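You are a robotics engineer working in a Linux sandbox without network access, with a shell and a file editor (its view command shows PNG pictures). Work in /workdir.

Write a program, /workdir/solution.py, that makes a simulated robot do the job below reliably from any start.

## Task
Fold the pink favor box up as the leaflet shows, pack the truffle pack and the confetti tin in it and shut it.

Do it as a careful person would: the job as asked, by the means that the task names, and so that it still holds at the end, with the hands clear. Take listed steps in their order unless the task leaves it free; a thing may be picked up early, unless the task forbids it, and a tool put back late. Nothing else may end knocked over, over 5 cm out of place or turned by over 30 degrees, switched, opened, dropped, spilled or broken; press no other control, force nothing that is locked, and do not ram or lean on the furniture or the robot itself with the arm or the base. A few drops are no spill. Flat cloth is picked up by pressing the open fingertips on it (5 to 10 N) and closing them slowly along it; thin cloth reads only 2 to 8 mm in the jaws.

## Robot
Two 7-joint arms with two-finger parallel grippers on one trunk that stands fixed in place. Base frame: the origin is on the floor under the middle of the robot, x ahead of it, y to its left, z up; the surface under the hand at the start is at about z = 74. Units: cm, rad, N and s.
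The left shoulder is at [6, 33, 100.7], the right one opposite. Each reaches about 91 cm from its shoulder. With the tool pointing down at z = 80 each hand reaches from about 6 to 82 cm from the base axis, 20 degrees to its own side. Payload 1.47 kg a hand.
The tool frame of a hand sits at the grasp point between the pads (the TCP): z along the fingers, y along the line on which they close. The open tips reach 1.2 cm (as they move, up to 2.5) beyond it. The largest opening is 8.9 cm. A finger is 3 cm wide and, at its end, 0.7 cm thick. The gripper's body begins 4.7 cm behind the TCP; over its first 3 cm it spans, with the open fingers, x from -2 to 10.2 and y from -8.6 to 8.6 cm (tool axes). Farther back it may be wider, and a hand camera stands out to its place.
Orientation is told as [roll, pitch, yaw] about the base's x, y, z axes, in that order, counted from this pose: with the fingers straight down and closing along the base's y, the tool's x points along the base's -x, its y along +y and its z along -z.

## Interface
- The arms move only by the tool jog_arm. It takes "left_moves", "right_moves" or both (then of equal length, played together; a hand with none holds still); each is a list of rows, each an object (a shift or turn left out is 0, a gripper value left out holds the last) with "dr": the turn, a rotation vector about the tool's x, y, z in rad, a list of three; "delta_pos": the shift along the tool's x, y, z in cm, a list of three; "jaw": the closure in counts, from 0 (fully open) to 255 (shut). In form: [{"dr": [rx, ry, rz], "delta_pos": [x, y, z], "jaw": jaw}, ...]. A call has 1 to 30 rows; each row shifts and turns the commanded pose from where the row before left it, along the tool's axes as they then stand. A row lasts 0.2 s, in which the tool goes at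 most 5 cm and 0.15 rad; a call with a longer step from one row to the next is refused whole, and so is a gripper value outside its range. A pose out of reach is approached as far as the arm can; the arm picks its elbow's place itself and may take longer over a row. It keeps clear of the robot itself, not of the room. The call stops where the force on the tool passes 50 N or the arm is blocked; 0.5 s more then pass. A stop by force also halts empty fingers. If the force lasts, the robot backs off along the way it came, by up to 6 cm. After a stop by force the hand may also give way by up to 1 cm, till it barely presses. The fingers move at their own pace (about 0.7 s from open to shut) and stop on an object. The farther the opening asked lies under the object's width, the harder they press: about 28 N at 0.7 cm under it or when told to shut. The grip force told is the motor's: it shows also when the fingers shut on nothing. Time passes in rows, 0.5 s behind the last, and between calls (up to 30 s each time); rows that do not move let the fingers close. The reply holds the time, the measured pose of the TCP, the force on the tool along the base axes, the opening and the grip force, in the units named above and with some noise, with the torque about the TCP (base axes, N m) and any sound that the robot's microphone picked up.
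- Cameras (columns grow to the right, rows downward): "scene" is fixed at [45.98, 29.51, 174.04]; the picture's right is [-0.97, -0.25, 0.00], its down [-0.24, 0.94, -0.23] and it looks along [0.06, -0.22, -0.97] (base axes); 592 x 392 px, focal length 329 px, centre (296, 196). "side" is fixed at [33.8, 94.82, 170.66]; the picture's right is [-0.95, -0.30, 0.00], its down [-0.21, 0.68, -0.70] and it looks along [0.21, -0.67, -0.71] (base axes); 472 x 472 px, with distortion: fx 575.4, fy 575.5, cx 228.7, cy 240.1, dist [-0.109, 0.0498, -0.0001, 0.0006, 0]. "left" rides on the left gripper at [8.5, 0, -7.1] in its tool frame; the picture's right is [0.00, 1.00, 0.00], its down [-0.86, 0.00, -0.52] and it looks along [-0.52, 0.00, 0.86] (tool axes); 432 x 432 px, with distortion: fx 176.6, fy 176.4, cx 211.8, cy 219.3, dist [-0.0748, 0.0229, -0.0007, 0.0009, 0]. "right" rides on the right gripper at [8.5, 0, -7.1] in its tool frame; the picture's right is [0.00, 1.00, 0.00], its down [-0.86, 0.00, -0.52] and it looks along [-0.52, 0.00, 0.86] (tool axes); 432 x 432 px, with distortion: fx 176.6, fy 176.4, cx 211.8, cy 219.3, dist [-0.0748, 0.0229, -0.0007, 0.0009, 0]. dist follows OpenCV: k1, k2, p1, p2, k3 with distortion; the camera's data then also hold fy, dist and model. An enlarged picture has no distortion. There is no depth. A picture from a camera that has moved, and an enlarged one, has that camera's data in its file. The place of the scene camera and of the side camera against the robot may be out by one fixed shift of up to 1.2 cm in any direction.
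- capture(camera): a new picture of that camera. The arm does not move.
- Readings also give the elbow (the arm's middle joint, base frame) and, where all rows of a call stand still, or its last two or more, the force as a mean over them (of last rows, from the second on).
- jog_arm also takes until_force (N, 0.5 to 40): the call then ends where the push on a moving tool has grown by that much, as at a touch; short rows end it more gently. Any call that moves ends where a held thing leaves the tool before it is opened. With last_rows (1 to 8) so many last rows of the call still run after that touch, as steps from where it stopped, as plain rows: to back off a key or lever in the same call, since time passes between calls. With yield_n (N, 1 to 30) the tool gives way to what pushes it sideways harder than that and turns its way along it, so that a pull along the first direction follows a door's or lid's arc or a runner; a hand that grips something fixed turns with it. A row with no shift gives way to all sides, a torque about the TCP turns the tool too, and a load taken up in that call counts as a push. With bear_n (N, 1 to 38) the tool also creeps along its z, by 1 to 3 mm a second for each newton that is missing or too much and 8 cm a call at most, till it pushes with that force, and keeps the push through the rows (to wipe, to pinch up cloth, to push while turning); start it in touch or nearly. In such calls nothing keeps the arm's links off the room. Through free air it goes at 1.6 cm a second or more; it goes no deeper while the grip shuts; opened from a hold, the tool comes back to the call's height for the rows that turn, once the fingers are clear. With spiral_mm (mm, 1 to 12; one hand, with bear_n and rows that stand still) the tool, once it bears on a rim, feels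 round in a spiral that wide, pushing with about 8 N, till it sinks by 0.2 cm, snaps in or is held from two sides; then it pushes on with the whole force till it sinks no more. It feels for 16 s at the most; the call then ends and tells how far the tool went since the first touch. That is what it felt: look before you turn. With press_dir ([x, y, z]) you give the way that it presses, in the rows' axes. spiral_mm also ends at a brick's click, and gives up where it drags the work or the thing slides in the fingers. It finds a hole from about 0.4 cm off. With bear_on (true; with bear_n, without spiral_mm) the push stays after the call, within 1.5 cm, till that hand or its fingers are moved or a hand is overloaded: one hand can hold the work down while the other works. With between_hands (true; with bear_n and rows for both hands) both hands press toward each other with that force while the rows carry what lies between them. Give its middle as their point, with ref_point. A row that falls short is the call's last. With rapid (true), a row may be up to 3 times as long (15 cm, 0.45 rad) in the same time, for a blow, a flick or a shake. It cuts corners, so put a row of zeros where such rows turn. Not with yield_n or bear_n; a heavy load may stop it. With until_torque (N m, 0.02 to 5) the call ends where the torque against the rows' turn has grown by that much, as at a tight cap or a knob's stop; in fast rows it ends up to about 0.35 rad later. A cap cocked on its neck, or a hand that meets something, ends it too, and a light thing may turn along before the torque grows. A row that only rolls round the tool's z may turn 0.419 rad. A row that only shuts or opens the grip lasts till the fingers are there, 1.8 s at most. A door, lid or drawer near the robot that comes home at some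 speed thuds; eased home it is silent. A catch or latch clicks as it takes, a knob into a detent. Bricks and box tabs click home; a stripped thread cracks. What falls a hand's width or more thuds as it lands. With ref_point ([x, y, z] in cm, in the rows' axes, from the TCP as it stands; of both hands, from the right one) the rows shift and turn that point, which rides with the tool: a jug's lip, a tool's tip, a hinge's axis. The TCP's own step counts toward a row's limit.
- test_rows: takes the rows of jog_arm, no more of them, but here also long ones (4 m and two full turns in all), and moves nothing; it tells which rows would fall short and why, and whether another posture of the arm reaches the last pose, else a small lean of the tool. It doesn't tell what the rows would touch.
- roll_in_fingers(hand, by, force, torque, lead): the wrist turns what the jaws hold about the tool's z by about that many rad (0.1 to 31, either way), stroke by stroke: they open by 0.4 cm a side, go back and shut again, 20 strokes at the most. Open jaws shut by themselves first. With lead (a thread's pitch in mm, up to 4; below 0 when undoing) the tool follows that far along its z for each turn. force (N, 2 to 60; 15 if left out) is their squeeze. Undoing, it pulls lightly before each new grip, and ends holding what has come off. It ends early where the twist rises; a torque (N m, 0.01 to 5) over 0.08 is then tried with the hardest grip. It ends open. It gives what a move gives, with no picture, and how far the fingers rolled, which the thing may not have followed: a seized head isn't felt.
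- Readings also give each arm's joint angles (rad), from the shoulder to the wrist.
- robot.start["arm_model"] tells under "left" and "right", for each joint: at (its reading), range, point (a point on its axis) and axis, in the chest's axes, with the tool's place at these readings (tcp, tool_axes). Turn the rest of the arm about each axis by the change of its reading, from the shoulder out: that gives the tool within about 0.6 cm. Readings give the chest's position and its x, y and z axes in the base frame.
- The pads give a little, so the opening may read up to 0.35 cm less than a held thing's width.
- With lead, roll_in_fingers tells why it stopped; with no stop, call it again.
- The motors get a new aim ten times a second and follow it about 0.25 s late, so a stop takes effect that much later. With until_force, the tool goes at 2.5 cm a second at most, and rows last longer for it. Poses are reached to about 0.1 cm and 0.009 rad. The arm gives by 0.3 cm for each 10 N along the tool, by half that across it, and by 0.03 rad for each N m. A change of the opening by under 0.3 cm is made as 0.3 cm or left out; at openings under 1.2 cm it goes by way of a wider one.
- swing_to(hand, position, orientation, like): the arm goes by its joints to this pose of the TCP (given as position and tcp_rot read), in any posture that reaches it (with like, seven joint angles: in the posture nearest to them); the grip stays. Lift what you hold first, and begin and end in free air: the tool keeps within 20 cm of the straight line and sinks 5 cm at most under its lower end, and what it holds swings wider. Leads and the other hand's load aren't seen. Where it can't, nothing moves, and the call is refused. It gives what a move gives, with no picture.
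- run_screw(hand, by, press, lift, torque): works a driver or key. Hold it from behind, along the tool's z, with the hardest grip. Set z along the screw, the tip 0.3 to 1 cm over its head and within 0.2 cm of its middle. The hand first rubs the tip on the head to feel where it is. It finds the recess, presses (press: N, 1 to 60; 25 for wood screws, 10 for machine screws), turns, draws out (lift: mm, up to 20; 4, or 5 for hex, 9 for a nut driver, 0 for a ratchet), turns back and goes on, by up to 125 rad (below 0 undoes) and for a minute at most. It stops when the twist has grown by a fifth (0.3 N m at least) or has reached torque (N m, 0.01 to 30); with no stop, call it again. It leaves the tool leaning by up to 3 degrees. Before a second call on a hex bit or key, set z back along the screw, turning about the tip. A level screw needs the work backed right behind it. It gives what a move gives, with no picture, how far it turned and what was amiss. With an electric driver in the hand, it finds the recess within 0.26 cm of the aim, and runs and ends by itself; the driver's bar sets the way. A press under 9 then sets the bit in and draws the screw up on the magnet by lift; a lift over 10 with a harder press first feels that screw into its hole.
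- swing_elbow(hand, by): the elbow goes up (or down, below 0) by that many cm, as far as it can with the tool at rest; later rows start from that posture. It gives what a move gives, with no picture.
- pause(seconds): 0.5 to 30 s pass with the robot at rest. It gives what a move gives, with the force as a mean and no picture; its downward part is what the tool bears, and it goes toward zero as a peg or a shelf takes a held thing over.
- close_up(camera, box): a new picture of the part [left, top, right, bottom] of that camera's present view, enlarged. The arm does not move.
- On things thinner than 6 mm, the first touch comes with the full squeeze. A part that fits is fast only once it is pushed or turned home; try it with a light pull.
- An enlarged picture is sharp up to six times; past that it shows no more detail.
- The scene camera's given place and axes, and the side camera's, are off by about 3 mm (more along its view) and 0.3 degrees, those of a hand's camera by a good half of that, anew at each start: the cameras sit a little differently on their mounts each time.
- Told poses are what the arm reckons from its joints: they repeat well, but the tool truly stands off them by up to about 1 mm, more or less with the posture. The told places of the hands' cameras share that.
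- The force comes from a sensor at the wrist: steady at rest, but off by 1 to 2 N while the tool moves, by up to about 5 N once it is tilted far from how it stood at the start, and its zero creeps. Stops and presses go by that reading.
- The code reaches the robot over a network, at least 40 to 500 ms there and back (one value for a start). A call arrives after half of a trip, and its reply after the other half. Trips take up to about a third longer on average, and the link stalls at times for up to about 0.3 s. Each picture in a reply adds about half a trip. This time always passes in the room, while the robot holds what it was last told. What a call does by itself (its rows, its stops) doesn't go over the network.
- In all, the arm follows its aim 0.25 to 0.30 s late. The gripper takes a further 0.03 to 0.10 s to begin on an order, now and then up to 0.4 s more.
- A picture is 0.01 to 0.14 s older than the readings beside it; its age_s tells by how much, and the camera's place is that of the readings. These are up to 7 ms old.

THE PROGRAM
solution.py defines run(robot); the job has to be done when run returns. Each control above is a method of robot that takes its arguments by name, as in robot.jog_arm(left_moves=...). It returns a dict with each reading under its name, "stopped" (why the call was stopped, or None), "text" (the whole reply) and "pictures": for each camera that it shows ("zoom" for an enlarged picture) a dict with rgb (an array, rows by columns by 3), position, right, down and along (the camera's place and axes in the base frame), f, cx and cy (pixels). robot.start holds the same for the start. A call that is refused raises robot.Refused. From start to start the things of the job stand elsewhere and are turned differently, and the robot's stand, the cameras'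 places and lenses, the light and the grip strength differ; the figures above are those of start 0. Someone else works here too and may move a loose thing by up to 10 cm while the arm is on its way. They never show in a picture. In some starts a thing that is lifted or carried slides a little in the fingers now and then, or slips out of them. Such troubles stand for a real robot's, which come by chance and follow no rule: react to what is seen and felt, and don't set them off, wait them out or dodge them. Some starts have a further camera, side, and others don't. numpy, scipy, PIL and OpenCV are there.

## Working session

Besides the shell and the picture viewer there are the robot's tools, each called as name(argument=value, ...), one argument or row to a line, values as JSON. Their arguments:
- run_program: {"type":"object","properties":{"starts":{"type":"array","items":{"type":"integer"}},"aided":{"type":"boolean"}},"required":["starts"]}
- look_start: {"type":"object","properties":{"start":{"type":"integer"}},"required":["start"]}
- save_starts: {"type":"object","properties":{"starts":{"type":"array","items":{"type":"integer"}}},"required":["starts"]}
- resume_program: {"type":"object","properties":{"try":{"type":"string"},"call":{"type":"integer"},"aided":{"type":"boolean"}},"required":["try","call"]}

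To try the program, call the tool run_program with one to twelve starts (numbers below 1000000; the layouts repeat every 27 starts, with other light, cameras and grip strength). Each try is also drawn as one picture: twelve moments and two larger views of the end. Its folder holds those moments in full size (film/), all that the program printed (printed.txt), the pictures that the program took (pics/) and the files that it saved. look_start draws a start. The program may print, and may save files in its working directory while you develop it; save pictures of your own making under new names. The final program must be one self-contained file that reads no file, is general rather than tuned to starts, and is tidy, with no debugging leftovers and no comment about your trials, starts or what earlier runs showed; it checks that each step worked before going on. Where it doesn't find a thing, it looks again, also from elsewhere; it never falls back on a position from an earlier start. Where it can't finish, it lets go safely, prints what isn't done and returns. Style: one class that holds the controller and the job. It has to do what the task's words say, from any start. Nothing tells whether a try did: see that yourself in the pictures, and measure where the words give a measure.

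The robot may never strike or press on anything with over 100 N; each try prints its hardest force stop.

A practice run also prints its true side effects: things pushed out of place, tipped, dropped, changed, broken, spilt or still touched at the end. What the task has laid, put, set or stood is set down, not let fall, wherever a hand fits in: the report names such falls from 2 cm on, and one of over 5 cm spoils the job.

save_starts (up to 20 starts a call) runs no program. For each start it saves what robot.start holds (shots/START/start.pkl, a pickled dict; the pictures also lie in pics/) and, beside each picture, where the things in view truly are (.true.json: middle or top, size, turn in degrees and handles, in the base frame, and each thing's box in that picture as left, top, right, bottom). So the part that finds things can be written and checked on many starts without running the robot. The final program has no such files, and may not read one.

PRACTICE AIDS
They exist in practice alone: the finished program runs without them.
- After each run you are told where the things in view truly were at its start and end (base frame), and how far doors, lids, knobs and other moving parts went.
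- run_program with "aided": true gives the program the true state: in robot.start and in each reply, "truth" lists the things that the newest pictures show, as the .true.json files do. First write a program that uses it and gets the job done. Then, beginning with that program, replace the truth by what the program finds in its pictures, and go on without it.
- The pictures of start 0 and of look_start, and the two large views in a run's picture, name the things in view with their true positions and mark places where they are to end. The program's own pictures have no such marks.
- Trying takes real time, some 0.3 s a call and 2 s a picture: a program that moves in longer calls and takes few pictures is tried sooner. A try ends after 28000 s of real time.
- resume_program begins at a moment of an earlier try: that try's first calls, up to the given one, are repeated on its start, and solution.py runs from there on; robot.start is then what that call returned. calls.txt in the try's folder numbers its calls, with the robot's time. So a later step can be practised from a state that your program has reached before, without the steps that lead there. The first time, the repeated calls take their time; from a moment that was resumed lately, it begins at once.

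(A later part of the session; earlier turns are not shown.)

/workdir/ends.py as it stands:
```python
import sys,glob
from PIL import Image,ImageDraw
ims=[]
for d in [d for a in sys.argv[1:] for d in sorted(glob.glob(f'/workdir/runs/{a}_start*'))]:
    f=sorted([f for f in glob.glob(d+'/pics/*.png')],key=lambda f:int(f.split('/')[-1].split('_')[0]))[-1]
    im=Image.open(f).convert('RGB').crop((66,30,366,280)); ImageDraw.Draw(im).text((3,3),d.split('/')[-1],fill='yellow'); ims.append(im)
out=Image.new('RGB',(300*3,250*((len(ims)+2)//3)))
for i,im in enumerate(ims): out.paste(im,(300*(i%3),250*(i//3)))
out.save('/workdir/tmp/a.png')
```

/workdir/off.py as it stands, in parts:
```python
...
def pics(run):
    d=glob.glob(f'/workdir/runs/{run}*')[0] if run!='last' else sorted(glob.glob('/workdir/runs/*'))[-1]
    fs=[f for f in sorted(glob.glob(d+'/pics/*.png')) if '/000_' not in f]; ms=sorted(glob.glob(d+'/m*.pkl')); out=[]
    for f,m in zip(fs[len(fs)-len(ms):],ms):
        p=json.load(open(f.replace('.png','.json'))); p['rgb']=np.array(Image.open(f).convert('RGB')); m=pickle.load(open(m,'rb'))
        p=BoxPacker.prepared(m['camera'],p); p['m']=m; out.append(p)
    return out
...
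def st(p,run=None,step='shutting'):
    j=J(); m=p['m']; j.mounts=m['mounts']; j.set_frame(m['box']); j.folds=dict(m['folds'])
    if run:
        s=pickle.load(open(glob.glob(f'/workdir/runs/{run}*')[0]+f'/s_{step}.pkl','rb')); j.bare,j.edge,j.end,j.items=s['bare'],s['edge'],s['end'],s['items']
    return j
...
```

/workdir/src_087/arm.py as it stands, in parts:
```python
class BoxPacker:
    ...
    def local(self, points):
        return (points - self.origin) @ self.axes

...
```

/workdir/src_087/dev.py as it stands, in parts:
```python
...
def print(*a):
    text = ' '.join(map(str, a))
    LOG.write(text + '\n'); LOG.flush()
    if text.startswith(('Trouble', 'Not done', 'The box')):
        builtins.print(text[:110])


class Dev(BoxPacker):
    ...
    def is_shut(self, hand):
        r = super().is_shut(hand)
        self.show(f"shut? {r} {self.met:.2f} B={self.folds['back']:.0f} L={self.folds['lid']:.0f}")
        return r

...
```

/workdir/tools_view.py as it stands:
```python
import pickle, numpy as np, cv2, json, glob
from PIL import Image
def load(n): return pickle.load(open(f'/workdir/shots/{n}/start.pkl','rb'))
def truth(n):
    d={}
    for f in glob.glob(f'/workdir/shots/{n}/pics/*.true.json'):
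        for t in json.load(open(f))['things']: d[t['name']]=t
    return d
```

View /workdir/tmp/a.png

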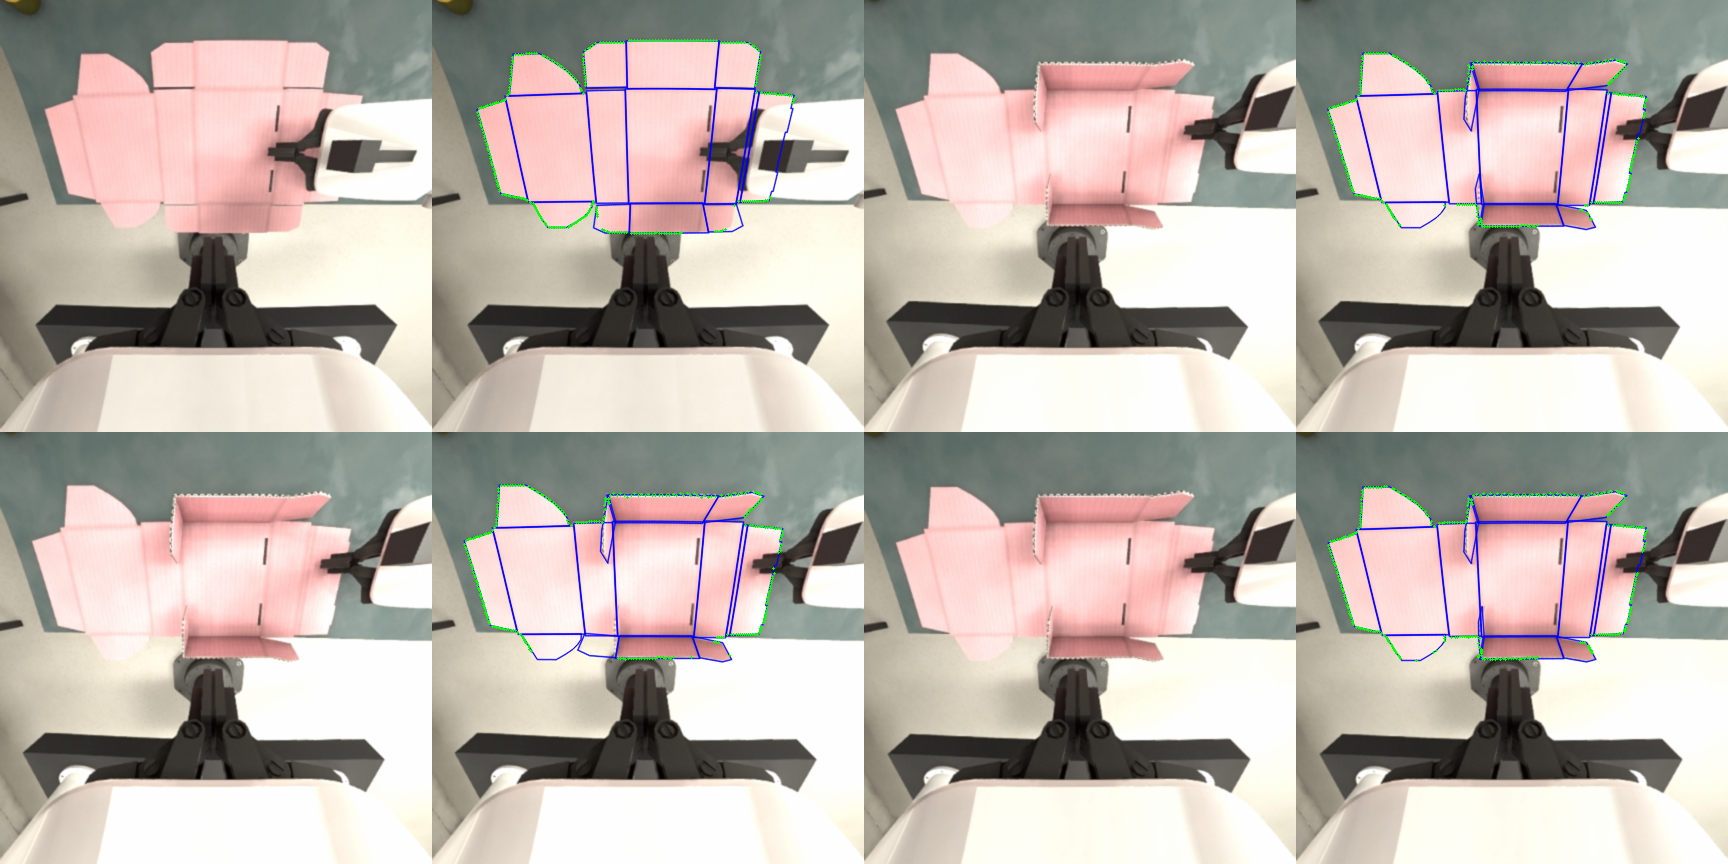

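```bash
cd /workdir && cat > /tmp/t5.py <<'E'
exec(open('/workdir/off.py').read())
for run in ['060_start4','066_start23','068_start23','067_start23','069_start23','070_start23','065_start15','065_start16','065_start18','065_start19','065_start22','065_start23','064_start11','064_start14','063_start17','063_start13']:
    P=pics(run); out=[]
    for i in range(len(P)-1):
        a,b=P[i],P[i+1]
        if a['camera']!=b['camera'] or a['camera']=='scene': continue
        j=st(a); la,lb=j.local(a['position']),j.local(b['position'])
        if abs(la[0]+13)<1.5 and abs(lb[0]+13)<1.5 and abs(la[1]-lb[1])>5:
            j.folds.setdefault('base',0); it=iter([a,b]); j.look=lambda *x,**k:next(it)
            f=j.fit; j.fit=lambda *a,**k:(setattr(j,'met',f(*a,**k)),setattr(j,'ff',dict(j.folds)),j.met)[2]
            r=j.is_shut(a['camera']); T=b['m']['truth']
            out.append((r,round(float(j.met),2),round(j.ff['back']),round(j.ff['lid']),'true',round(T['pink favor box back wall']['now']),round(T['pink favor box lid']['now'])))
    print(run,out)
E
python3 /tmp/t5.py
```

```text
060_start4 [(True, 0.71, 83, 89, 'true', 88, 92), (True, 0.73, 83, 89, 'true', 88, 92), (True, 0.71, 83, 88, 'true', 88, 92), (True, 0.73, 83, 89, 'true', 88, 92)]
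066_start23 [(False, 0.77, 28, 62, 'true', 49, 40), (False, 0.64, 65, 31, 'true', 49, 44), (False, 0.3, 94, 100, 'true', 50, 45), (False, 0.42, 112, -17, 'true', 50, 45)]
068_start23 [(False, 0.76, 42, 53, 'true', 50, 46)]
067_start23 []
069_start23 [(True, 0.88, 84, 91, 'true', 88, 92)]
070_start23 [(True, 0.85, 84, 97, 'true', 88, 93)]
065_start15 [(True, 0.76, 83, 93, 'true', 88, 92)]
065_start16 [(True, 0.88, 83, 96, 'true', 88, 92)]
065_start18 [(True, 0.81, 83, 91, 'true', 88, 92)]
065_start19 [(True, 0.85, 84, 93, 'true', 88, 91)]
065_start22 [(True, 0.85, 84, 97, 'true', 88, 92)]
065_start23 [(True, 0.85, 83, 91, 'true', 88, 92)]
064_start11 [(True, 0.84, 83, 91, 'true', 88, 92)]
064_start14 [(True, 0.76, 83, 95, 'true', 88, 92)]
063_start17 [(True, 0.85, 83, 91, 'true', 88, 92)]
063_start13 [(True, 0.75, 83, 91, 'true', 88, 92)]
```

```bash
cd /workdir && ./mk2.sh && cp -r src src_089 && python3 -m py_compile solution.py && awk 'length>120' solution.py | wc -l; diff <(cat src_087/sight.py) src/sight.py | wc -l; tail -5 solution.py
```

```text
built
0
26
        print('The box is folded, packed and shut.')


def run(robot):
    BoxPacker(robot).run()
```

run_program(
  starts=[152,179,85,57,59,61],
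)

```text
start 152: the program ran to its end; ended at 1226 s after 622 calls; force stops 0; side effects: none; picture: runs/089_start152/film.png
truly, at the start (base frame, cm): pink favor box middle [64.0, -14.9, 74.1], turned -3.0 degrees; truffle pack middle [62.8, -39.7, 74.9], turned 158.0 degrees; pink favor box inside top [64.0, -14.8, 74.3], turned -3.0 degrees; confetti tin middle [61.2, 20.1, 74.9], turned 177.0 degrees; pink favor box left lid wing middle [54.7, 4.4, 74.1], turned to 0.0 degrees (shut 90.0, open 0.0); pink favor box left back ear middle [53.0, -5.1, 74.1], turned to 0.0 degrees (shut 90.0, open 0.0); pink favor box left front ear middle [51.9, -23.5, 74.1], turned to -0.0 degrees (shut 90.0, open 0.0); pink favor box left side middle [52.5, -14.3, 74.1], turned to -0.0 degrees (shut 90.0, open 0.0); pink favor box lid middle [65.0, 3.6, 74.1], turned to -0.0 degrees (shut 90.0, open 0.0); pink favor box lid flap middle [65.5, 12.1, 74.1], turned to -0.0 degrees (shut 90.0, open 0.0); pink favor box back wall middle [64.5, -5.4, 74.1], turned to -0.0 degrees (shut 90.0, open 0.0); pink favor box front wall middle [63.4, -24.5, 74.1], turned to -0.0 degrees (shut 90.0, open 0.0); pink favor box wall top middle [63.2, -27.6, 74.1], turned to -0.0 degrees (shut 90.0, open 0.0); pink favor box inner wall middle [63.1, -30.8, 74.1], turned to -0.0 degrees (shut 90.0, open 0.0); pink favor box right lid wing middle [75.3, 3.3, 74.1], turned to 0.0 degrees (shut 90.0, open 0.0); pink favor box right back ear middle [76.0, -6.3, 74.1], turned to 0.0 degrees (shut 90.0, open 0.0)
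truly, at the end (base frame, cm): pink favor box middle [56.6, -2.6, 74.1], turned 1.0 degrees; truffle pack middle [56.5, 0.7, 75.2], turned -180.0 degrees; pink favor box inside top [56.6, -2.4, 74.3], turned 1.0 degrees; confetti tin middle [56.7, -4.9, 75.2], turned 88.0 degrees; coupe glass middle [56.0, -68.3, 78.4], turned -90.0 degrees
truly, parts that move: pink favor box left lid wing turns from 90 (shut) to 0 (open) degrees: 0 at the start, -0.6 to 156.7 on the way, 93 at the end; pink favor box left back ear turns from 90 (shut) to 0 (open) degrees: 0 at the start, -66.1 to 144.8 on the way, 89.7 at the end; pink favor box left front ear turns from 90 (shut) to 0 (open) degrees: -0 at the start, -66.2 to 143.9 on the way, 89.6 at the end; pink favor box left side turns from 90 (shut) to 0 (open) degrees: -0 at the start, -2.3 to 157.3 on the way, 89.2 at the end; pink favor box lid turns from 90 (shut) to 0 (open) degrees: -0 at the start, -1.7 to 91.7 on the way, 91.7 at the end; pink favor box lid flap turns from 90 (shut) to 0 (open) degrees: -0 at the start, -0 to 117 on the way, 88.1 at the end; pink favor box back wall turns from 90 (shut) to 0 (open) degrees: -0 at the start, -0.7 to 90.5 on the way, 87.8 at the end; pink favor box front wall turns from 90 (shut) to 0 (open) degrees: -0 at the start, -0 to 90.3 on the way, 89.6 at the end
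Trouble: the truffle pack has moved
The box is folded, packed and shut.

start 179: the program ran to its end; ended at 1139 s after 590 calls; force stops 0; side effects: none; picture: runs/089_start179/film.png
truly, at the start (base frame, cm): pink favor box middle [64.0, -14.9, 74.1], turned -3.0 degrees; truffle pack middle [62.8, -39.7, 74.9], turned 158.0 degrees; pink favor box inside top [64.0, -14.8, 74.3], turned -3.0 degrees; confetti tin middle [61.2, 20.1, 74.9], turned 177.0 degrees; pink favor box left front ear middle [51.9, -23.5, 74.1], turned to -0.0 degrees (shut 90.0, open 0.0); pink favor box left lid wing middle [54.7, 4.4, 74.1], turned to 0.0 degrees (shut 90.0, open 0.0); pink favor box inner wall middle [63.1, -30.8, 74.1], turned to -0.0 degrees (shut 90.0, open 0.0); pink favor box wall top middle [63.2, -27.6, 74.1], turned to -0.0 degrees (shut 90.0, open 0.0); pink favor box left back ear middle [53.0, -5.1, 74.1], turned to 0.0 degrees (shut 90.0, open 0.0); pink favor box front wall middle [63.4, -24.5, 74.1], turned to -0.0 degrees (shut 90.0, open 0.0); coupe glass middle [64.1, -51.6, 78.4], turned -90.0 degrees; pink favor box lid flap middle [65.5, 12.1, 74.1], turned to -0.0 degrees (shut 90.0, open 0.0); pink favor box lid middle [65.0, 3.6, 74.1], turned to -0.0 degrees (shut 90.0, open 0.0); pink favor box left side middle [52.5, -14.3, 74.1], turned to -0.0 degrees (shut 90.0, open 0.0); pink favor box back wall middle [64.5, -5.4, 74.1], turned to -0.0 degrees (shut 90.0, open 0.0); coupe glass middle [61.5, -61.5, 78.4], turned -90.0 degrees
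truly, at the end (base frame, cm): pink favor box middle [56.7, -2.4, 74.1], turned 1.0 degrees; truffle pack middle [56.7, 1.0, 75.2], turned -179.0 degrees; pink favor box inside top [56.7, -2.2, 74.3], turned 1.0 degrees; confetti tin middle [56.8, -4.6, 75.2], turned 87.0 degrees; coupe glass middle [56.0, -68.3, 78.4], turned -90.0 degrees
truly, parts that move: pink favor box left front ear turns from 90 (shut) to 0 (open) degrees: -0 at the start, -64.3 to 144.3 on the way, 89.6 at the end; pink favor box left lid wing turns from 90 (shut) to 0 (open) degrees: 0 at the start, -0.6 to 156.2 on the way, 92.3 at the end; pink favor box inner wall turns from 90 (shut) to 0 (open) degrees: -0 at the start, -1 to 109.1 on the way, 98.4 at the end; pink favor box wall top turns from 90 (shut) to 0 (open) degrees: -0 at the start, -0.1 to 97.2 on the way, 80.7 at the end; pink favor box left back ear turns from 90 (shut) to 0 (open) degrees: 0 at the start, -64.2 to 145.6 on the way, 89.7 at the end; pink favor box front wall turns from 90 (shut) to 0 (open) degrees: -0 at the start, -0 to 90.4 on the way, 89.6 at the end; pink favor box lid flap turns from 90 (shut) to 0 (open) degrees: -0 at the start, -0 to 119.9 on the way, 88.5 at the end; pink favor box lid turns from 90 (shut) to 0 (open) degrees: -0 at the start, -1.1 to 91.2 on the way, 91.2 at the end
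The box is folded, packed and shut.

start 85: the program ran to its end; ended at 1195 s after 591 calls; force stops 0; side effects: none; picture: runs/089_start85/film.png
truly, at the start (base frame, cm): pink favor box middle [61.8, -3.2, 74.1], turned 34.0 degrees; truffle pack middle [60.6, -30.0, 74.9], turned 143.0 degrees; pink favor box inside top [61.7, -3.1, 74.3], turned 34.0 degrees; confetti tin middle [76.3, 23.4, 74.9], turned -12.0 degrees; pink favor box left side middle [52.3, -9.7, 74.1], turned to 0.0 degrees (shut 90.0, open 0.0); pink favor box left front ear middle [57.6, -17.4, 74.1], turned to -0.0 degrees (shut 90.0, open 0.0); pink favor box left back ear middle [47.1, -2.1, 74.1], turned to 0.0 degrees (shut 90.0, open 0.0); pink favor box left lid wing middle [42.7, 6.5, 74.1], turned to 0.0 degrees (shut 90.0, open 0.0); pink favor box front wall middle [67.2, -11.1, 74.1], turned to -0.0 degrees (shut 90.0, open 0.0); pink favor box back wall middle [56.4, 4.6, 74.1], turned to -0.0 degrees (shut 90.0, open 0.0); pink favor box wall top middle [69.0, -13.7, 74.1], turned to -0.0 degrees (shut 90.0, open 0.0); pink favor box inner wall middle [70.8, -16.3, 74.1], turned to -0.0 degrees (shut 90.0, open 0.0); coupe glass middle [64.0, -41.7, 78.4], turned -90.0 degrees; pink favor box lid middle [51.4, 12.1, 74.1], turned to -0.0 degrees (shut 90.0, open 0.0)
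truly, at the end (base frame, cm): pink favor box middle [56.9, 0.8, 74.1], turned 2.0 degrees; truffle pack middle [56.7, 4.1, 75.2], turned -178.0 degrees; pink favor box inside top [56.9, 0.9, 74.3], turned 2.0 degrees; confetti tin middle [56.9, -1.4, 75.2], turned -99.0 degrees; coupe glass middle [56.0, -58.3, 78.4], turned -90.0 degrees; coupe glass middle [61.5, -51.5, 78.4], turned -90.0 degrees
truly, parts that move: pink favor box left side turns from 90 (shut) to 0 (open) degrees: 0 at the start, -0.5 to 157 on the way, 89.2 at the end; pink favor box left front ear turns from 90 (shut) to 0 (open) degrees: -0 at the start, -64.9 to 144.2 on the way, 89.6 at the end; pink favor box left back ear turns from 90 (shut) to 0 (open) degrees: 0 at the start, -64.9 to 143.6 on the way, 89.7 at the end; pink favor box left lid wing turns from 90 (shut) to 0 (open) degrees: 0 at the start, -1.5 to 155.4 on the way, 92 at the end; pink favor box front wall turns from 90 (shut) to 0 (open) degrees: -0 at the start, -0 to 90.3 on the way, 89.6 at the end; pink favor box back wall turns from 90 (shut) to 0 (open) degrees: -0 at the start, -0.8 to 90.4 on the way, 87.7 at the end; pink favor box wall top turns from 90 (shut) to 0 (open) degrees: -0 at the start, -0.1 to 97.4 on the way, 80.8 at the end; pink favor box inner wall turns from 90 (shut) to 0 (open) degrees: -0 at the start, -0 to 109.1 on the way, 98.4 at the end
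The box is folded, packed and shut.

start 57: the program ran to its end; ended at 1226 s after 570 calls; force stops 0; side effects: none; picture: runs/089_start57/film.png
truly, at the start (base frame, cm): pink favor box middle [59.1, -5.1, 74.1], turned -8.0 degrees; truffle pack middle [59.4, -32.6, 74.9], turned 9.0 degrees; pink favor box inside top [59.2, -5.0, 74.3], turned -8.0 degrees; confetti tin middle [74.6, 31.2, 74.9], turned -76.0 degrees; pink favor box left lid wing middle [51.5, 14.9, 74.1], turned to 0.0 degrees (shut 90.0, open 0.0); pink favor box left back ear middle [49.0, 5.6, 74.1], turned to 0.0 degrees (shut 90.0, open 0.0); pink favor box left side middle [47.7, -3.6, 74.1], turned to -0.0 degrees (shut 90.0, open 0.0); pink favor box lid middle [61.7, 13.2, 74.1], turned to -0.0 degrees (shut 90.0, open 0.0); pink favor box back wall middle [60.5, 4.3, 74.1], turned to -0.0 degrees (shut 90.0, open 0.0); pink favor box lid flap middle [62.9, 21.7, 74.1], turned to -0.0 degrees (shut 90.0, open 0.0); pink favor box left front ear middle [46.5, -12.7, 74.1], turned to -0.0 degrees (shut 90.0, open 0.0); pink favor box right lid wing middle [71.9, 12.1, 74.1], turned to 0.0 degrees (shut 90.0, open 0.0); pink favor box right back ear middle [71.8, 2.4, 74.1], turned to 0.0 degrees (shut 90.0, open 0.0); pink favor box inner wall middle [56.9, -20.8, 74.1], turned to -0.0 degrees (shut 90.0, open 0.0); pink favor box front wall middle [57.8, -14.6, 74.1], turned to -0.0 degrees (shut 90.0, open 0.0); pink favor box wall top middle [57.4, -17.7, 74.1], turned to -0.0 degrees (shut 90.0, open 0.0)
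truly, at the end (base frame, cm): pink favor box middle [53.1, 0.8, 74.1], turned 1.0 degrees; truffle pack middle [53.0, 4.1, 75.2], turned 1.0 degrees; pink favor box inside top [53.1, 1.0, 74.3], turned 1.0 degrees; confetti tin middle [53.2, -1.4, 75.2], turned -165.0 degrees; coupe glass middle [51.0, -58.3, 78.4], turned -90.0 degrees; coupe glass middle [56.5, -51.5, 78.4], turned -90.0 degrees; coupe glass middle [59.1, -41.6, 78.4], turned -90.0 degrees
truly, parts that move: pink favor box left lid wing turns from 90 (shut) to 0 (open) degrees: 0 at the start, 0 to 157.2 on the way, 93.2 at the end; pink favor box left back ear turns from 90 (shut) to 0 (open) degrees: 0 at the start, -51.2 to 144.1 on the way, 89.7 at the end; pink favor box left side turns from 90 (shut) to 0 (open) degrees: -0 at the start, -0.2 to 152.6 on the way, 89.2 at the end; pink favor box lid turns from 90 (shut) to 0 (open) degrees: -0 at the start, -3 to 91.3 on the way, 91.3 at the end; pink favor box back wall turns from 90 (shut) to 0 (open) degrees: -0 at the start, -1 to 90.4 on the way, 87.7 at the end; pink favor box lid flap turns from 90 (shut) to 0 (open) degrees: -0 at the start, -0 to 119.4 on the way, 88.4 at the end; pink favor box left front ear turns from 90 (shut) to 0 (open) degrees: -0 at the start, -51.3 to 143.5 on the way, 89.6 at the end; pink favor box right lid wing turns from 90 (shut) to 0 (open) degrees: 0 at the start, 0 to 158.3 on the way, 93.2 at the end
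The box is folded, packed and shut.

start 59: the program ran to its end; ended at 1262 s after 572 calls; force stops 0; side effects: none; picture: runs/089_start59/film.png
truly, at the start (base frame, cm): pink favor box middle [60.8, 7.9, 74.1], turned 15.0 degrees; truffle pack middle [47.8, -25.4, 74.9], turned -167.0 degrees; pink favor box inside top [60.7, 8.0, 74.3], turned 15.0 degrees; confetti tin middle [79.6, 30.7, 74.9], turned -95.0 degrees; pink favor box left front ear middle [52.0, -4.0, 74.1], turned to -0.0 degrees (shut 90.0, open 0.0); pink favor box inner wall middle [64.8, -7.5, 74.2], turned to -0.0 degrees (shut 90.0, open 0.0); coupe glass middle [54.0, -36.7, 78.4], turned -90.0 degrees; pink favor box wall top middle [64.0, -4.4, 74.2], turned to -0.0 degrees (shut 90.0, open 0.0); pink favor box left side middle [49.6, 4.9, 74.1], turned to 0.0 degrees (shut 90.0, open 0.0); pink favor box left lid wing middle [46.0, 23.4, 74.1], turned to 0.0 degrees (shut 90.0, open 0.0); pink favor box front wall middle [63.2, -1.3, 74.1], turned to 0.0 degrees (shut 90.0, open 0.0); pink favor box left back ear middle [47.3, 13.9, 74.1], turned to 0.0 degrees (shut 90.0, open 0.0); pink favor box lid flap middle [53.8, 34.0, 74.1], turned to -0.0 degrees (shut 90.0, open 0.0); pink favor box lid middle [56.0, 25.8, 74.1], turned to 0.0 degrees (shut 90.0, open 0.0); coupe glass middle [69.3, -36.2, 78.4], turned -90.0 degrees; pink favor box back wall middle [58.3, 17.1, 74.1], turned to 0.0 degrees (shut 90.0, open 0.0)
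truly, at the end (base frame, cm): pink favor box middle [55.7, 1.3, 74.1], turned 1.0 degrees; truffle pack middle [55.5, 4.6, 75.2], turned -179.0 degrees; pink favor box inside top [55.6, 1.5, 74.3], turned 1.0 degrees; confetti tin middle [55.7, -0.8, 75.2], turned 176.0 degrees; coupe glass middle [46.0, -53.3, 78.4], turned -90.0 degrees; coupe glass middle [51.5, -46.5, 78.4], turned -90.0 degrees; coupe glass middle [54.0, -36.7, 78.4], turned -90.0 degrees
truly, parts that move: pink favor box left front ear turns from 90 (shut) to 0 (open) degrees: -0 at the start, -65.8 to 144 on the way, 89.6 at the end; pink favor box inner wall turns from 90 (shut) to 0 (open) degrees: -0 at the start, -0.8 to 109.2 on the way, 97.6 at the end; pink favor box wall top turns from 90 (shut) to 0 (open) degrees: -0 at the start, -0.1 to 97 on the way, 81.6 at the end; pink favor box left side turns from 90 (shut) to 0 (open) degrees: 0 at the start, 0 to 157.2 on the way, 89.2 at the end; pink favor box left lid wing turns from 90 (shut) to 0 (open) degrees: 0 at the start, 0 to 157.4 on the way, 93.5 at the end; pink favor box front wall turns from 90 (shut) to 0 (open) degrees: 0 at the start, 0 to 90.4 on the way, 89.6 at the end; pink favor box left back ear turns from 90 (shut) to 0 (open) degrees: 0 at the start, -65.7 to 144.6 on the way, 89.6 at the end; pink favor box lid flap turns from 90 (shut) to 0 (open) degrees: -0 at the start, -0 to 116.9 on the way, 88.3 at the end
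The box is folded, packed and shut.

start 61: the program ran to its end; ended at 1209 s after 599 calls; force stops 0; side effects: none; picture: runs/089_start61/film.png
truly, at the start (base frame, cm): pink favor box middle [52.1, -7.3, 74.1], turned 10.0 degrees; truffle pack middle [76.3, -34.2, 74.9], turned 9.0 degrees; pink favor box inside top [52.0, -7.1, 74.3], turned 10.0 degrees; confetti tin middle [59.7, 28.1, 74.9], turned -141.0 degrees; coupe glass middle [46.0, -63.3, 78.4], turned -90.0 degrees; pink favor box lid flap middle [47.5, 19.4, 74.1], turned to -0.0 degrees (shut 90.0, open 0.0); pink favor box left lid wing middle [38.7, 9.5, 74.1], turned to 0.0 degrees (shut 90.0, open 0.0); pink favor box lid middle [48.9, 11.0, 74.1], turned to -0.0 degrees (shut 90.0, open 0.0); coupe glass middle [51.5, -56.5, 78.4], turned -90.0 degrees; pink favor box right lid wing middle [59.0, 13.0, 74.1], turned to 0.0 degrees (shut 90.0, open 0.0); pink favor box back wall middle [50.5, 2.1, 74.1], turned to -0.0 degrees (shut 90.0, open 0.0); pink favor box left back ear middle [39.2, -0.1, 74.1], turned to 0.0 degrees (shut 90.0, open 0.0); coupe glass middle [54.1, -46.7, 78.4], turned -90.0 degrees; pink favor box right back ear middle [61.8, 3.8, 74.1], turned to 0.0 degrees (shut 90.0, open 0.0); pink favor box left side middle [40.7, -9.2, 74.1], turned to -0.0 degrees (shut 90.0, open 0.0); coupe glass middle [61.9, -53.1, 78.4], turned -90.0 degrees
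truly, at the end (base frame, cm): pink favor box middle [55.3, 0.7, 74.1], turned 0.0 degrees; truffle pack middle [55.2, 3.9, 75.2], turned 0.0 degrees; pink favor box inside top [55.3, 0.9, 74.3], turned 0.0 degrees; confetti tin middle [55.4, -1.5, 75.2], turned 128.0 degrees; coupe glass middle [46.0, -63.3, 78.4], turned -90.0 degrees; coupe glass middle [51.5, -56.5, 78.4], turned -90.0 degrees; coupe glass middle [54.1, -46.7, 78.4], turned -90.0 degrees
truly, parts that move: pink favor box lid flap turns from 90 (shut) to 0 (open) degrees: -0 at the start, -0.1 to 115.4 on the way, 88.5 at the end; pink favor box left lid wing turns from 90 (shut) to 0 (open) degrees: 0 at the start, 0 to 164.1 on the way, 97.7 at the end; pink favor box lid turns from 90 (shut) to 0 (open) degrees: -0 at the start, -0.2 to 91.2 on the way, 91.2 at the end; pink favor box right lid wing turns from 90 (shut) to 0 (open) degrees: 0 at the start, 0 to 161 on the way, 96.1 at the end; pink favor box back wall turns from 90 (shut) to 0 (open) degrees: -0 at the start, -0.9 to 90.4 on the way, 87.7 at the end; pink favor box left back ear turns from 90 (shut) to 0 (open) degrees: 0 at the start, -68.4 to 142 on the way, 89.5 at the end; pink favor box right back ear turns from 90 (shut) to 0 (open) degrees: 0 at the start, -72 to 144.8 on the way, 89.5 at the end; pink favor box left side turns from 90 (shut) to 0 (open) degrees: -0 at the start, -0 to 158.6 on the way, 89.2 at the end
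The box is folded, packed and shut.
```

```bash
cd /workdir && ls runs | tail -8 && python3 ends.py 089
```

```text
088_start78
088_start80
089_start152
089_start179
089_start57
089_start59
089_start61
089_start85
```

View /workdir/tmp/a.png

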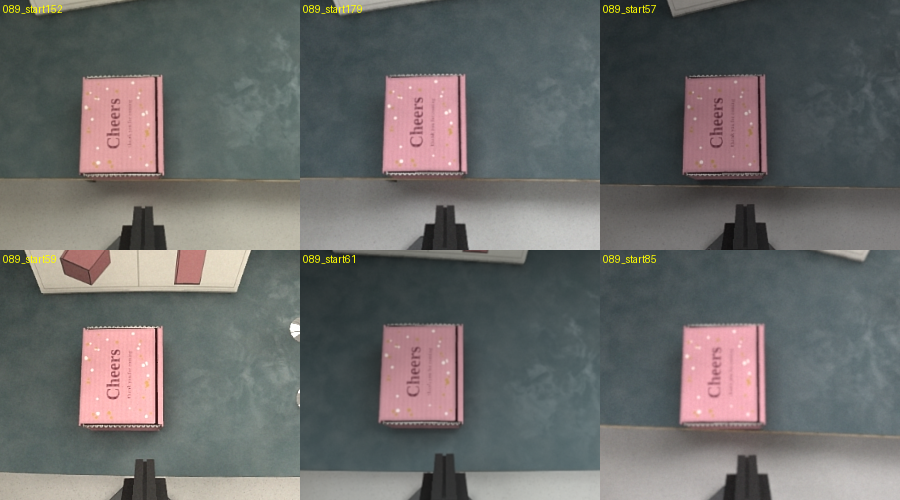

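run_program(
  starts=[62,64,67,69],
)

```text
start 62: the program ran to its end; ended at 1329 s after 609 calls; force stops 0; side effects: none; picture: runs/090_start62/film.png
truly, at the start (base frame, cm): pink favor box middle [55.9, -7.0, 74.1], turned 35.0 degrees; truffle pack middle [48.6, -30.3, 74.9], turned -29.0 degrees; pink favor box inside top [55.8, -6.8, 74.3], turned 35.0 degrees; confetti tin middle [68.6, 30.6, 74.9], turned 58.0 degrees; pink favor box right lid wing middle [53.6, 14.4, 74.1], turned to 0.0 degrees (shut 90.0, open 0.0); pink favor box right back ear middle [60.1, 7.2, 74.1], turned to 0.0 degrees (shut 90.0, open 0.0); pink favor box lid middle [45.3, 8.2, 74.1], turned to -0.0 degrees (shut 90.0, open 0.0); pink favor box lid flap middle [40.4, 15.2, 74.1], turned to -0.0 degrees (shut 90.0, open 0.0); pink favor box back wall middle [50.5, 0.8, 74.1], turned to -0.0 degrees (shut 90.0, open 0.0); pink favor box right side middle [65.4, -0.4, 74.1], turned to -0.0 degrees (shut 90.0, open 0.0); coupe glass middle [49.1, -41.7, 78.4], turned -90.0 degrees; pink favor box left front ear middle [51.8, -21.2, 74.1], turned to -0.0 degrees (shut 90.0, open 0.0); pink favor box left side middle [46.5, -13.6, 74.1], turned to -0.0 degrees (shut 90.0, open 0.0); pink favor box left lid wing middle [36.7, 2.5, 74.1], turned to 0.0 degrees (shut 90.0, open 0.0); pink favor box left back ear middle [41.2, -6.0, 74.1], turned to 0.0 degrees (shut 90.0, open 0.0); pink favor box right front ear middle [70.7, -8.0, 74.1], turned to -0.0 degrees (shut 90.0, open 0.0)
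truly, at the end (base frame, cm): pink favor box middle [49.8, 1.2, 74.1], turned 3.0 degrees; truffle pack middle [49.7, 4.4, 75.2], turned 3.0 degrees; pink favor box inside top [49.8, 1.3, 74.3], turned 3.0 degrees; coupe glass middle [41.0, -58.3, 78.4], turned -90.0 degrees; coupe glass middle [46.5, -51.5, 78.4], turned -90.0 degrees; coupe glass middle [49.1, -41.7, 78.4], turned -90.0 degrees; coupe glass middle [56.9, -48.1, 78.4], turned -90.0 degrees
truly, parts that move: pink favor box right lid wing turns from 90 (shut) to 0 (open) degrees: 0 at the start, 0 to 158.4 on the way, 92.8 at the end; pink favor box right back ear turns from 90 (shut) to 0 (open) degrees: 0 at the start, -71.5 to 145.1 on the way, 89.7 at the end; pink favor box lid turns from 90 (shut) to 0 (open) degrees: -0 at the start, -3 to 92 on the way, 92 at the end; pink favor box lid flap turns from 90 (shut) to 0 (open) degrees: -0 at the start, -0 to 116.5 on the way, 87.8 at the end; pink favor box back wall turns from 90 (shut) to 0 (open) degrees: -0 at the start, -0.9 to 90.4 on the way, 87.8 at the end; pink favor box right side turns from 90 (shut) to 0 (open) degrees: -0 at the start, -0 to 158.9 on the way, 89.3 at the end; pink favor box left front ear turns from 90 (shut) to 0 (open) degrees: -0 at the start, -68.4 to 143.5 on the way, 89.6 at the end; pink favor box left side turns from 90 (shut) to 0 (open) degrees: -0 at the start, -0 to 158.4 on the way, 89.2 at the end
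The box is folded, packed and shut.

start 64: the program ran to its end; ended at 1287 s after 603 calls; force stops 0; side effects: none; picture: runs/090_start64/film.png
truly, at the start (base frame, cm): pink favor box middle [60.8, -2.4, 74.1], turned -4.0 degrees; truffle pack middle [57.4, -31.9, 74.9], turned 21.0 degrees; pink favor box inside top [60.8, -2.3, 74.3], turned -4.0 degrees; confetti tin middle [56.8, 33.0, 74.9], turned 157.0 degrees; coupe glass middle [51.0, -58.3, 78.4], turned -90.0 degrees; pink favor box left lid wing middle [51.8, 17.1, 74.1], turned to 0.0 degrees (shut 90.0, open 0.0); pink favor box left back ear middle [49.9, 7.6, 74.1], turned to 0.0 degrees (shut 90.0, open 0.0); coupe glass middle [56.5, -51.5, 78.4], turned -90.0 degrees; pink favor box left side middle [49.3, -1.6, 74.1], turned to -0.0 degrees (shut 90.0, open 0.0); pink favor box lid middle [62.0, 16.0, 74.1], turned to -0.0 degrees (shut 90.0, open 0.0); pink favor box back wall middle [61.4, 7.1, 74.1], turned to -0.0 degrees (shut 90.0, open 0.0); pink favor box lid flap middle [62.6, 24.6, 74.1], turned to -0.0 degrees (shut 90.0, open 0.0); coupe glass middle [59.1, -41.6, 78.4], turned -90.0 degrees; pink favor box left front ear middle [48.6, -10.9, 74.1], turned to -0.0 degrees (shut 90.0, open 0.0); coupe glass middle [56.4, -85.3, 78.4], turned -90.0 degrees; pink favor box right lid wing middle [72.3, 15.6, 74.1], turned to 0.0 degrees (shut 90.0, open 0.0)
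truly, at the end (base frame, cm): pink favor box middle [53.0, 1.0, 74.1], turned 0.0 degrees; truffle pack middle [52.9, 4.2, 75.2], turned 0.0 degrees; pink favor box inside top [53.0, 1.1, 74.3], turned 0.0 degrees; confetti tin middle [53.1, -1.2, 75.2], turned 67.0 degrees; coupe glass middle [51.0, -58.3, 78.4], turned -90.0 degrees; coupe glass middle [56.5, -51.5, 78.4], turned -90.0 degrees; coupe glass middle [59.1, -41.6, 78.4], turned -90.0 degrees
truly, parts that move: pink favor box left lid wing turns from 90 (shut) to 0 (open) degrees: 0 at the start, 0 to 157.2 on the way, 93.2 at the end; pink favor box left back ear turns from 90 (shut) to 0 (open) degrees: 0 at the start, -64.2 to 144 on the way, 89.6 at the end; pink favor box left side turns from 90 (shut) to 0 (open) degrees: -0 at the start, -0.5 to 156.8 on the way, 89.2 at the end; pink favor box lid turns from 90 (shut) to 0 (open) degrees: -0 at the start, -3.1 to 91.4 on the way, 91.4 at the end; pink favor box back wall turns from 90 (shut) to 0 (open) degrees: -0 at the start, -0.8 to 90.4 on the way, 87.7 at the end; pink favor box lid flap turns from 90 (shut) to 0 (open) degrees: -0 at the start, -0 to 116.3 on the way, 88.4 at the end; pink favor box left front ear turns from 90 (shut) to 0 (open) degrees: -0 at the start, -64.2 to 142.6 on the way, 89.6 at the end; pink favor box right lid wing turns from 90 (shut) to 0 (open) degrees: 0 at the start, 0 to 156.2 on the way, 92.8 at the end
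The box is folded, packed and shut.

start 67: the program ran to its end; ended at 1171 s after 583 calls; force stops 0; side effects: none; picture: runs/090_start67/film.png
truly, at the start (base frame, cm): pink favor box middle [57.5, -6.1, 74.1], turned 10.0 degrees; truffle pack middle [61.3, -30.5, 74.9], turned -75.0 degrees; pink favor box inside top [57.4, -5.9, 74.3], turned 10.0 degrees; confetti tin middle [71.0, 24.3, 74.9], turned -118.0 degrees; pink favor box left front ear middle [47.6, -17.1, 74.1], turned to -0.0 degrees (shut 90.0, open 0.0); pink favor box left side middle [46.1, -8.0, 74.1], turned to -0.0 degrees (shut 90.0, open 0.0); pink favor box wall top middle [59.6, -18.6, 74.1], turned to -0.0 degrees (shut 90.0, open 0.0); pink favor box front wall middle [59.0, -15.5, 74.1], turned to -0.0 degrees (shut 90.0, open 0.0); pink favor box inner wall middle [60.1, -21.7, 74.1], turned to -0.0 degrees (shut 90.0, open 0.0); pink favor box left back ear middle [44.6, 1.2, 74.1], turned to 0.0 degrees (shut 90.0, open 0.0); coupe glass middle [59.1, -41.6, 78.4], turned -90.0 degrees; pink favor box back wall middle [55.9, 3.3, 74.1], turned to -0.0 degrees (shut 90.0, open 0.0); pink favor box right front ear middle [70.3, -13.3, 74.1], turned to -0.0 degrees (shut 90.0, open 0.0); pink favor box left lid wing middle [44.2, 10.8, 74.1], turned to 0.0 degrees (shut 90.0, open 0.0); coupe glass middle [56.5, -51.5, 78.4], turned -90.0 degrees; pink favor box right side middle [68.8, -4.2, 74.1], turned to -0.0 degrees (shut 90.0, open 0.0)
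truly, at the end (base frame, cm): pink favor box middle [53.5, 1.2, 74.1], turned 1.0 degrees; truffle pack middle [53.4, 4.4, 75.2], turned 1.0 degrees; pink favor box inside top [53.5, 1.3, 74.3], turned 1.0 degrees; confetti tin middle [53.7, -0.9, 75.2], turned 153.0 degrees; coupe glass middle [51.0, -58.3, 78.4], turned -90.0 degrees; coupe glass middle [56.5, -51.5, 78.4], turned -90.0 degrees; coupe glass middle [59.1, -41.6, 78.4], turned -90.0 degrees
truly, parts that move: pink favor box left front ear turns from 90 (shut) to 0 (open) degrees: -0 at the start, -64.7 to 144.1 on the way, 89.6 at the end; pink favor box left side turns from 90 (shut) to 0 (open) degrees: -0 at the start, -0.1 to 156.7 on the way, 89.2 at the end; pink favor box wall top turns from 90 (shut) to 0 (open) degrees: -0 at the start, -0.1 to 97.2 on the way, 80.7 at the end; pink favor box front wall turns from 90 (shut) to 0 (open) degrees: -0 at the start, -0 to 90.4 on the way, 89.6 at the end; pink favor box inner wall turns from 90 (shut) to 0 (open) degrees: -0 at the start, -0 to 109.7 on the way, 98.5 at the end; pink favor box left back ear turns from 90 (shut) to 0 (open) degrees: 0 at the start, -64.6 to 145 on the way, 89.7 at the end; pink favor box back wall turns from 90 (shut) to 0 (open) degrees: -0 at the start, -0.5 to 90.4 on the way, 87.8 at the end; pink favor box right front ear turns from 90 (shut) to 0 (open) degrees: -0 at the start, -27.9 to 143.2 on the way, 89.6 at the end
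The box is folded, packed and shut.

start 69: the program ran to its end; ended at 1189 s after 633 calls; force stops 0; side effects: none; picture: runs/090_start69/film.png
truly, at the start (base frame, cm): pink favor box middle [57.3, 6.4, 74.1], turned 18.0 degrees; truffle pack middle [44.0, -21.5, 74.9], turned -18.0 degrees; pink favor box inside top [57.3, 6.6, 74.3], turned 18.0 degrees; confetti tin middle [40.2, 38.9, 74.9], turned -163.0 degrees; pink favor box left front ear middle [49.2, -5.9, 74.1], turned to -0.0 degrees (shut 90.0, open 0.0); pink favor box lid middle [51.7, 24.1, 74.1], turned to -0.0 degrees (shut 90.0, open 0.0); pink favor box left lid wing middle [41.8, 21.3, 74.1], turned to 0.0 degrees (shut 90.0, open 0.0); pink favor box left side middle [46.3, 2.9, 74.1], turned to -0.0 degrees (shut 90.0, open 0.0); pink favor box lid flap middle [49.1, 32.2, 74.1], turned to -0.0 degrees (shut 90.0, open 0.0); pink favor box wall top middle [61.2, -5.7, 74.1], turned to -0.0 degrees (shut 90.0, open 0.0); pink favor box front wall middle [60.2, -2.6, 74.1], turned to -0.0 degrees (shut 90.0, open 0.0); pink favor box inner wall middle [62.1, -8.7, 74.1], turned to -0.0 degrees (shut 90.0, open 0.0); pink favor box back wall middle [54.4, 15.5, 74.1], turned to -0.0 degrees (shut 90.0, open 0.0); pink favor box left back ear middle [43.5, 11.8, 74.1], turned to 0.0 degrees (shut 90.0, open 0.0); pink favor box right lid wing middle [61.4, 27.5, 74.1], turned to 0.0 degrees (shut 90.0, open 0.0); coupe glass middle [49.0, -36.7, 78.4], turned -90.0 degrees
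truly, at the end (base frame, cm): pink favor box middle [50.6, 0.6, 74.1], turned 1.0 degrees; truffle pack middle [50.5, 3.9, 75.2], turned 1.0 degrees; pink favor box inside top [50.6, 0.8, 74.3], turned 1.0 degrees; confetti tin middle [50.6, -1.7, 75.2], turned 109.0 degrees; coupe glass middle [41.0, -53.3, 78.4], turned -90.0 degrees; coupe glass middle [46.5, -46.5, 78.4], turned -90.0 degrees; coupe glass middle [49.0, -36.7, 78.4], turned -90.0 degrees; coupe glass middle [56.9, -43.1, 78.4], turned -90.0 degrees; coupe glass middle [46.4, -80.3, 78.4], turned -90.0 degrees; drip tray middle [57.5, -63.5, 74.9], turned -90.0 degrees
truly, parts that move: pink favor box left front ear turns from 90 (shut) to 0 (open) degrees: -0 at the start, -68.5 to 142.9 on the way, 89.6 at the end; pink favor box lid turns from 90 (shut) to 0 (open) degrees: -0 at the start, -3.1 to 91.9 on the way, 91.9 at the end; pink favor box left lid wing turns from 90 (shut) to 0 (open) degrees: 0 at the start, 0 to 157.5 on the way, 93.5 at the end; pink favor box left side turns from 90 (shut) to 0 (open) degrees: -0 at the start, -0 to 158.2 on the way, 89.2 at the end; pink favor box lid flap turns from 90 (shut) to 0 (open) degrees: -0 at the start, -0 to 118.1 on the way, 87.9 at the end; pink favor box wall top turns from 90 (shut) to 0 (open) degrees: -0 at the start, -0.1 to 97.6 on the way, 81.2 at the end; pink favor box front wall turns from 90 (shut) to 0 (open) degrees: -0 at the start, -0 to 90.1 on the way, 89.6 at the end; pink favor box inner wall turns from 90 (shut) to 0 (open) degrees: -0 at the start, -0.6 to 109.2 on the way, 98 at the end
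Trouble: the truffle pack has moved
The box is folded, packed and shut.
```

```bash
cd /workdir && python3 ends.py 090 && cp tmp/a.png tmp/ends090.png && cat mont.py caps.py | head -40; for r in 090_start62 090_start69 089_start152; do echo $r; ls runs/$r/pics | grep png | sed 's/.png//' | tr '\n' ' '; echo; done
```

```text
import sys
from PIL import Image, ImageDraw
out, cols, *files = sys.argv[1:]
cols=int(cols)
ims=[Image.open(f).convert('RGB') for f in files]
w=max(i.width for i in ims); h=max(i.height for i in ims)
M=Image.new('RGB',(w*cols,h*((len(ims)+cols-1)//cols)))
for k,(i,f) in enumerate(zip(ims,files)):
    ImageDraw.Draw(i).text((3,3),f.replace('runs/','').replace('pics/',''),fill=(255,255,0))
    M.paste(i,(w*(k%cols),h*(k//cols)))
M.save(out)
import sys,glob,os
d=glob.glob('/workdir/runs/'+sys.argv[1])[0]
c=[l.split()[0] for l in open(d+'/calls.txt') if 'capture' in l]
p=[os.path.basename(f)[:-4] for f in sorted(glob.glob(d+'/pics/*.png')) if '/000_' not in f]
print(' '.join(f'{a}={b}' for a,b in list(zip(p,c))[:int(sys.argv[2]) if len(sys.argv)>2 else 99]))
090_start62
000_left 000_right 000_scene 000_side 004_scene 009_right 013_right 020_left 025_right 047_left 050_left 071_left 075_left 078_left 082_left 087_right 091_right 095_right 100_left 116_left 164_left 179_left 216_left 231_left 247_left 271_left 289_right 313_right 331_right 358_right 389_right 396_right 413_right 446_left 475_left 512_left 547_left 558_left 566_right 578_right 581_right 584_right 589_right 604_right 608_left 611_left 614_left 619_left 635_left 639_right 663_left 666_left 
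090_start69
000_left 000_right 000_scene 000_side 003_scene 008_left 015_right 020_left 025_right 031_right 036_scene 039_left 046_right 051_left 056_right 062_right 080_left 102_left 105_left 127_left 131_left 134_left 137_left 142_right 145_right 149_right 153_left 166_left 209_left 247_left 262_left 278_left 302_left 319_right 343_right 359_right 388_right 421_right 428_right 442_right 474_left 505_left 543_left 580_left 588_right 600_right 603_right 606_right 611_right 626_right 630_left 633_left 636_left 641_left 657_left 661_right 685_left 688_left 
089_start152
000_left 000_right 000_scene 000_side 004_scene 009_right 013_right 019_left 023_left 029_left 046_right 071_left 076_right 096_left 100_left 103_left 107_left 112_right 115_right 119_right 123_left 135_left 178_left 193_left 233_left 247_left 263_left 287_left 304_right 328_right 343_right 374_right 404_right 412_right 426_right 458_left 491_left 524_left 552_left 559_right 572_right 575_right 578_right 583_right 590_right 593_right 596_right 601_right 616_right 620_left 623_left 626_left 631_left 646_left 650_right 674_left 677_left 
```

View /workdir/tmp/ends090.png

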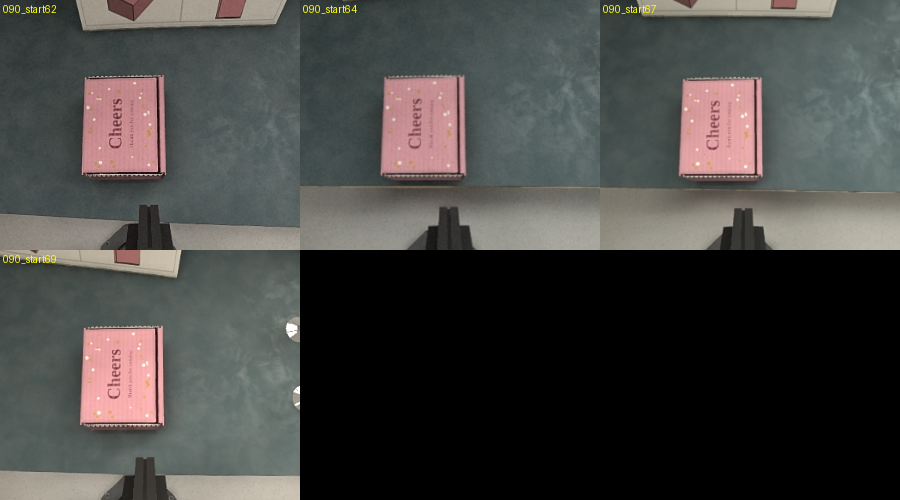

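```bash
cd /workdir && python3 mont.py tmp/a.png 3 runs/090_start62/pics/639_right.png runs/089_start152/pics/578_right.png runs/089_start152/pics/583_right.png runs/090_start69/pics/015_right.png runs/090_start69/pics/025_right.png runs/090_start69/pics/031_right.png; diff -rq src src_089
```

```text
(no output)
```

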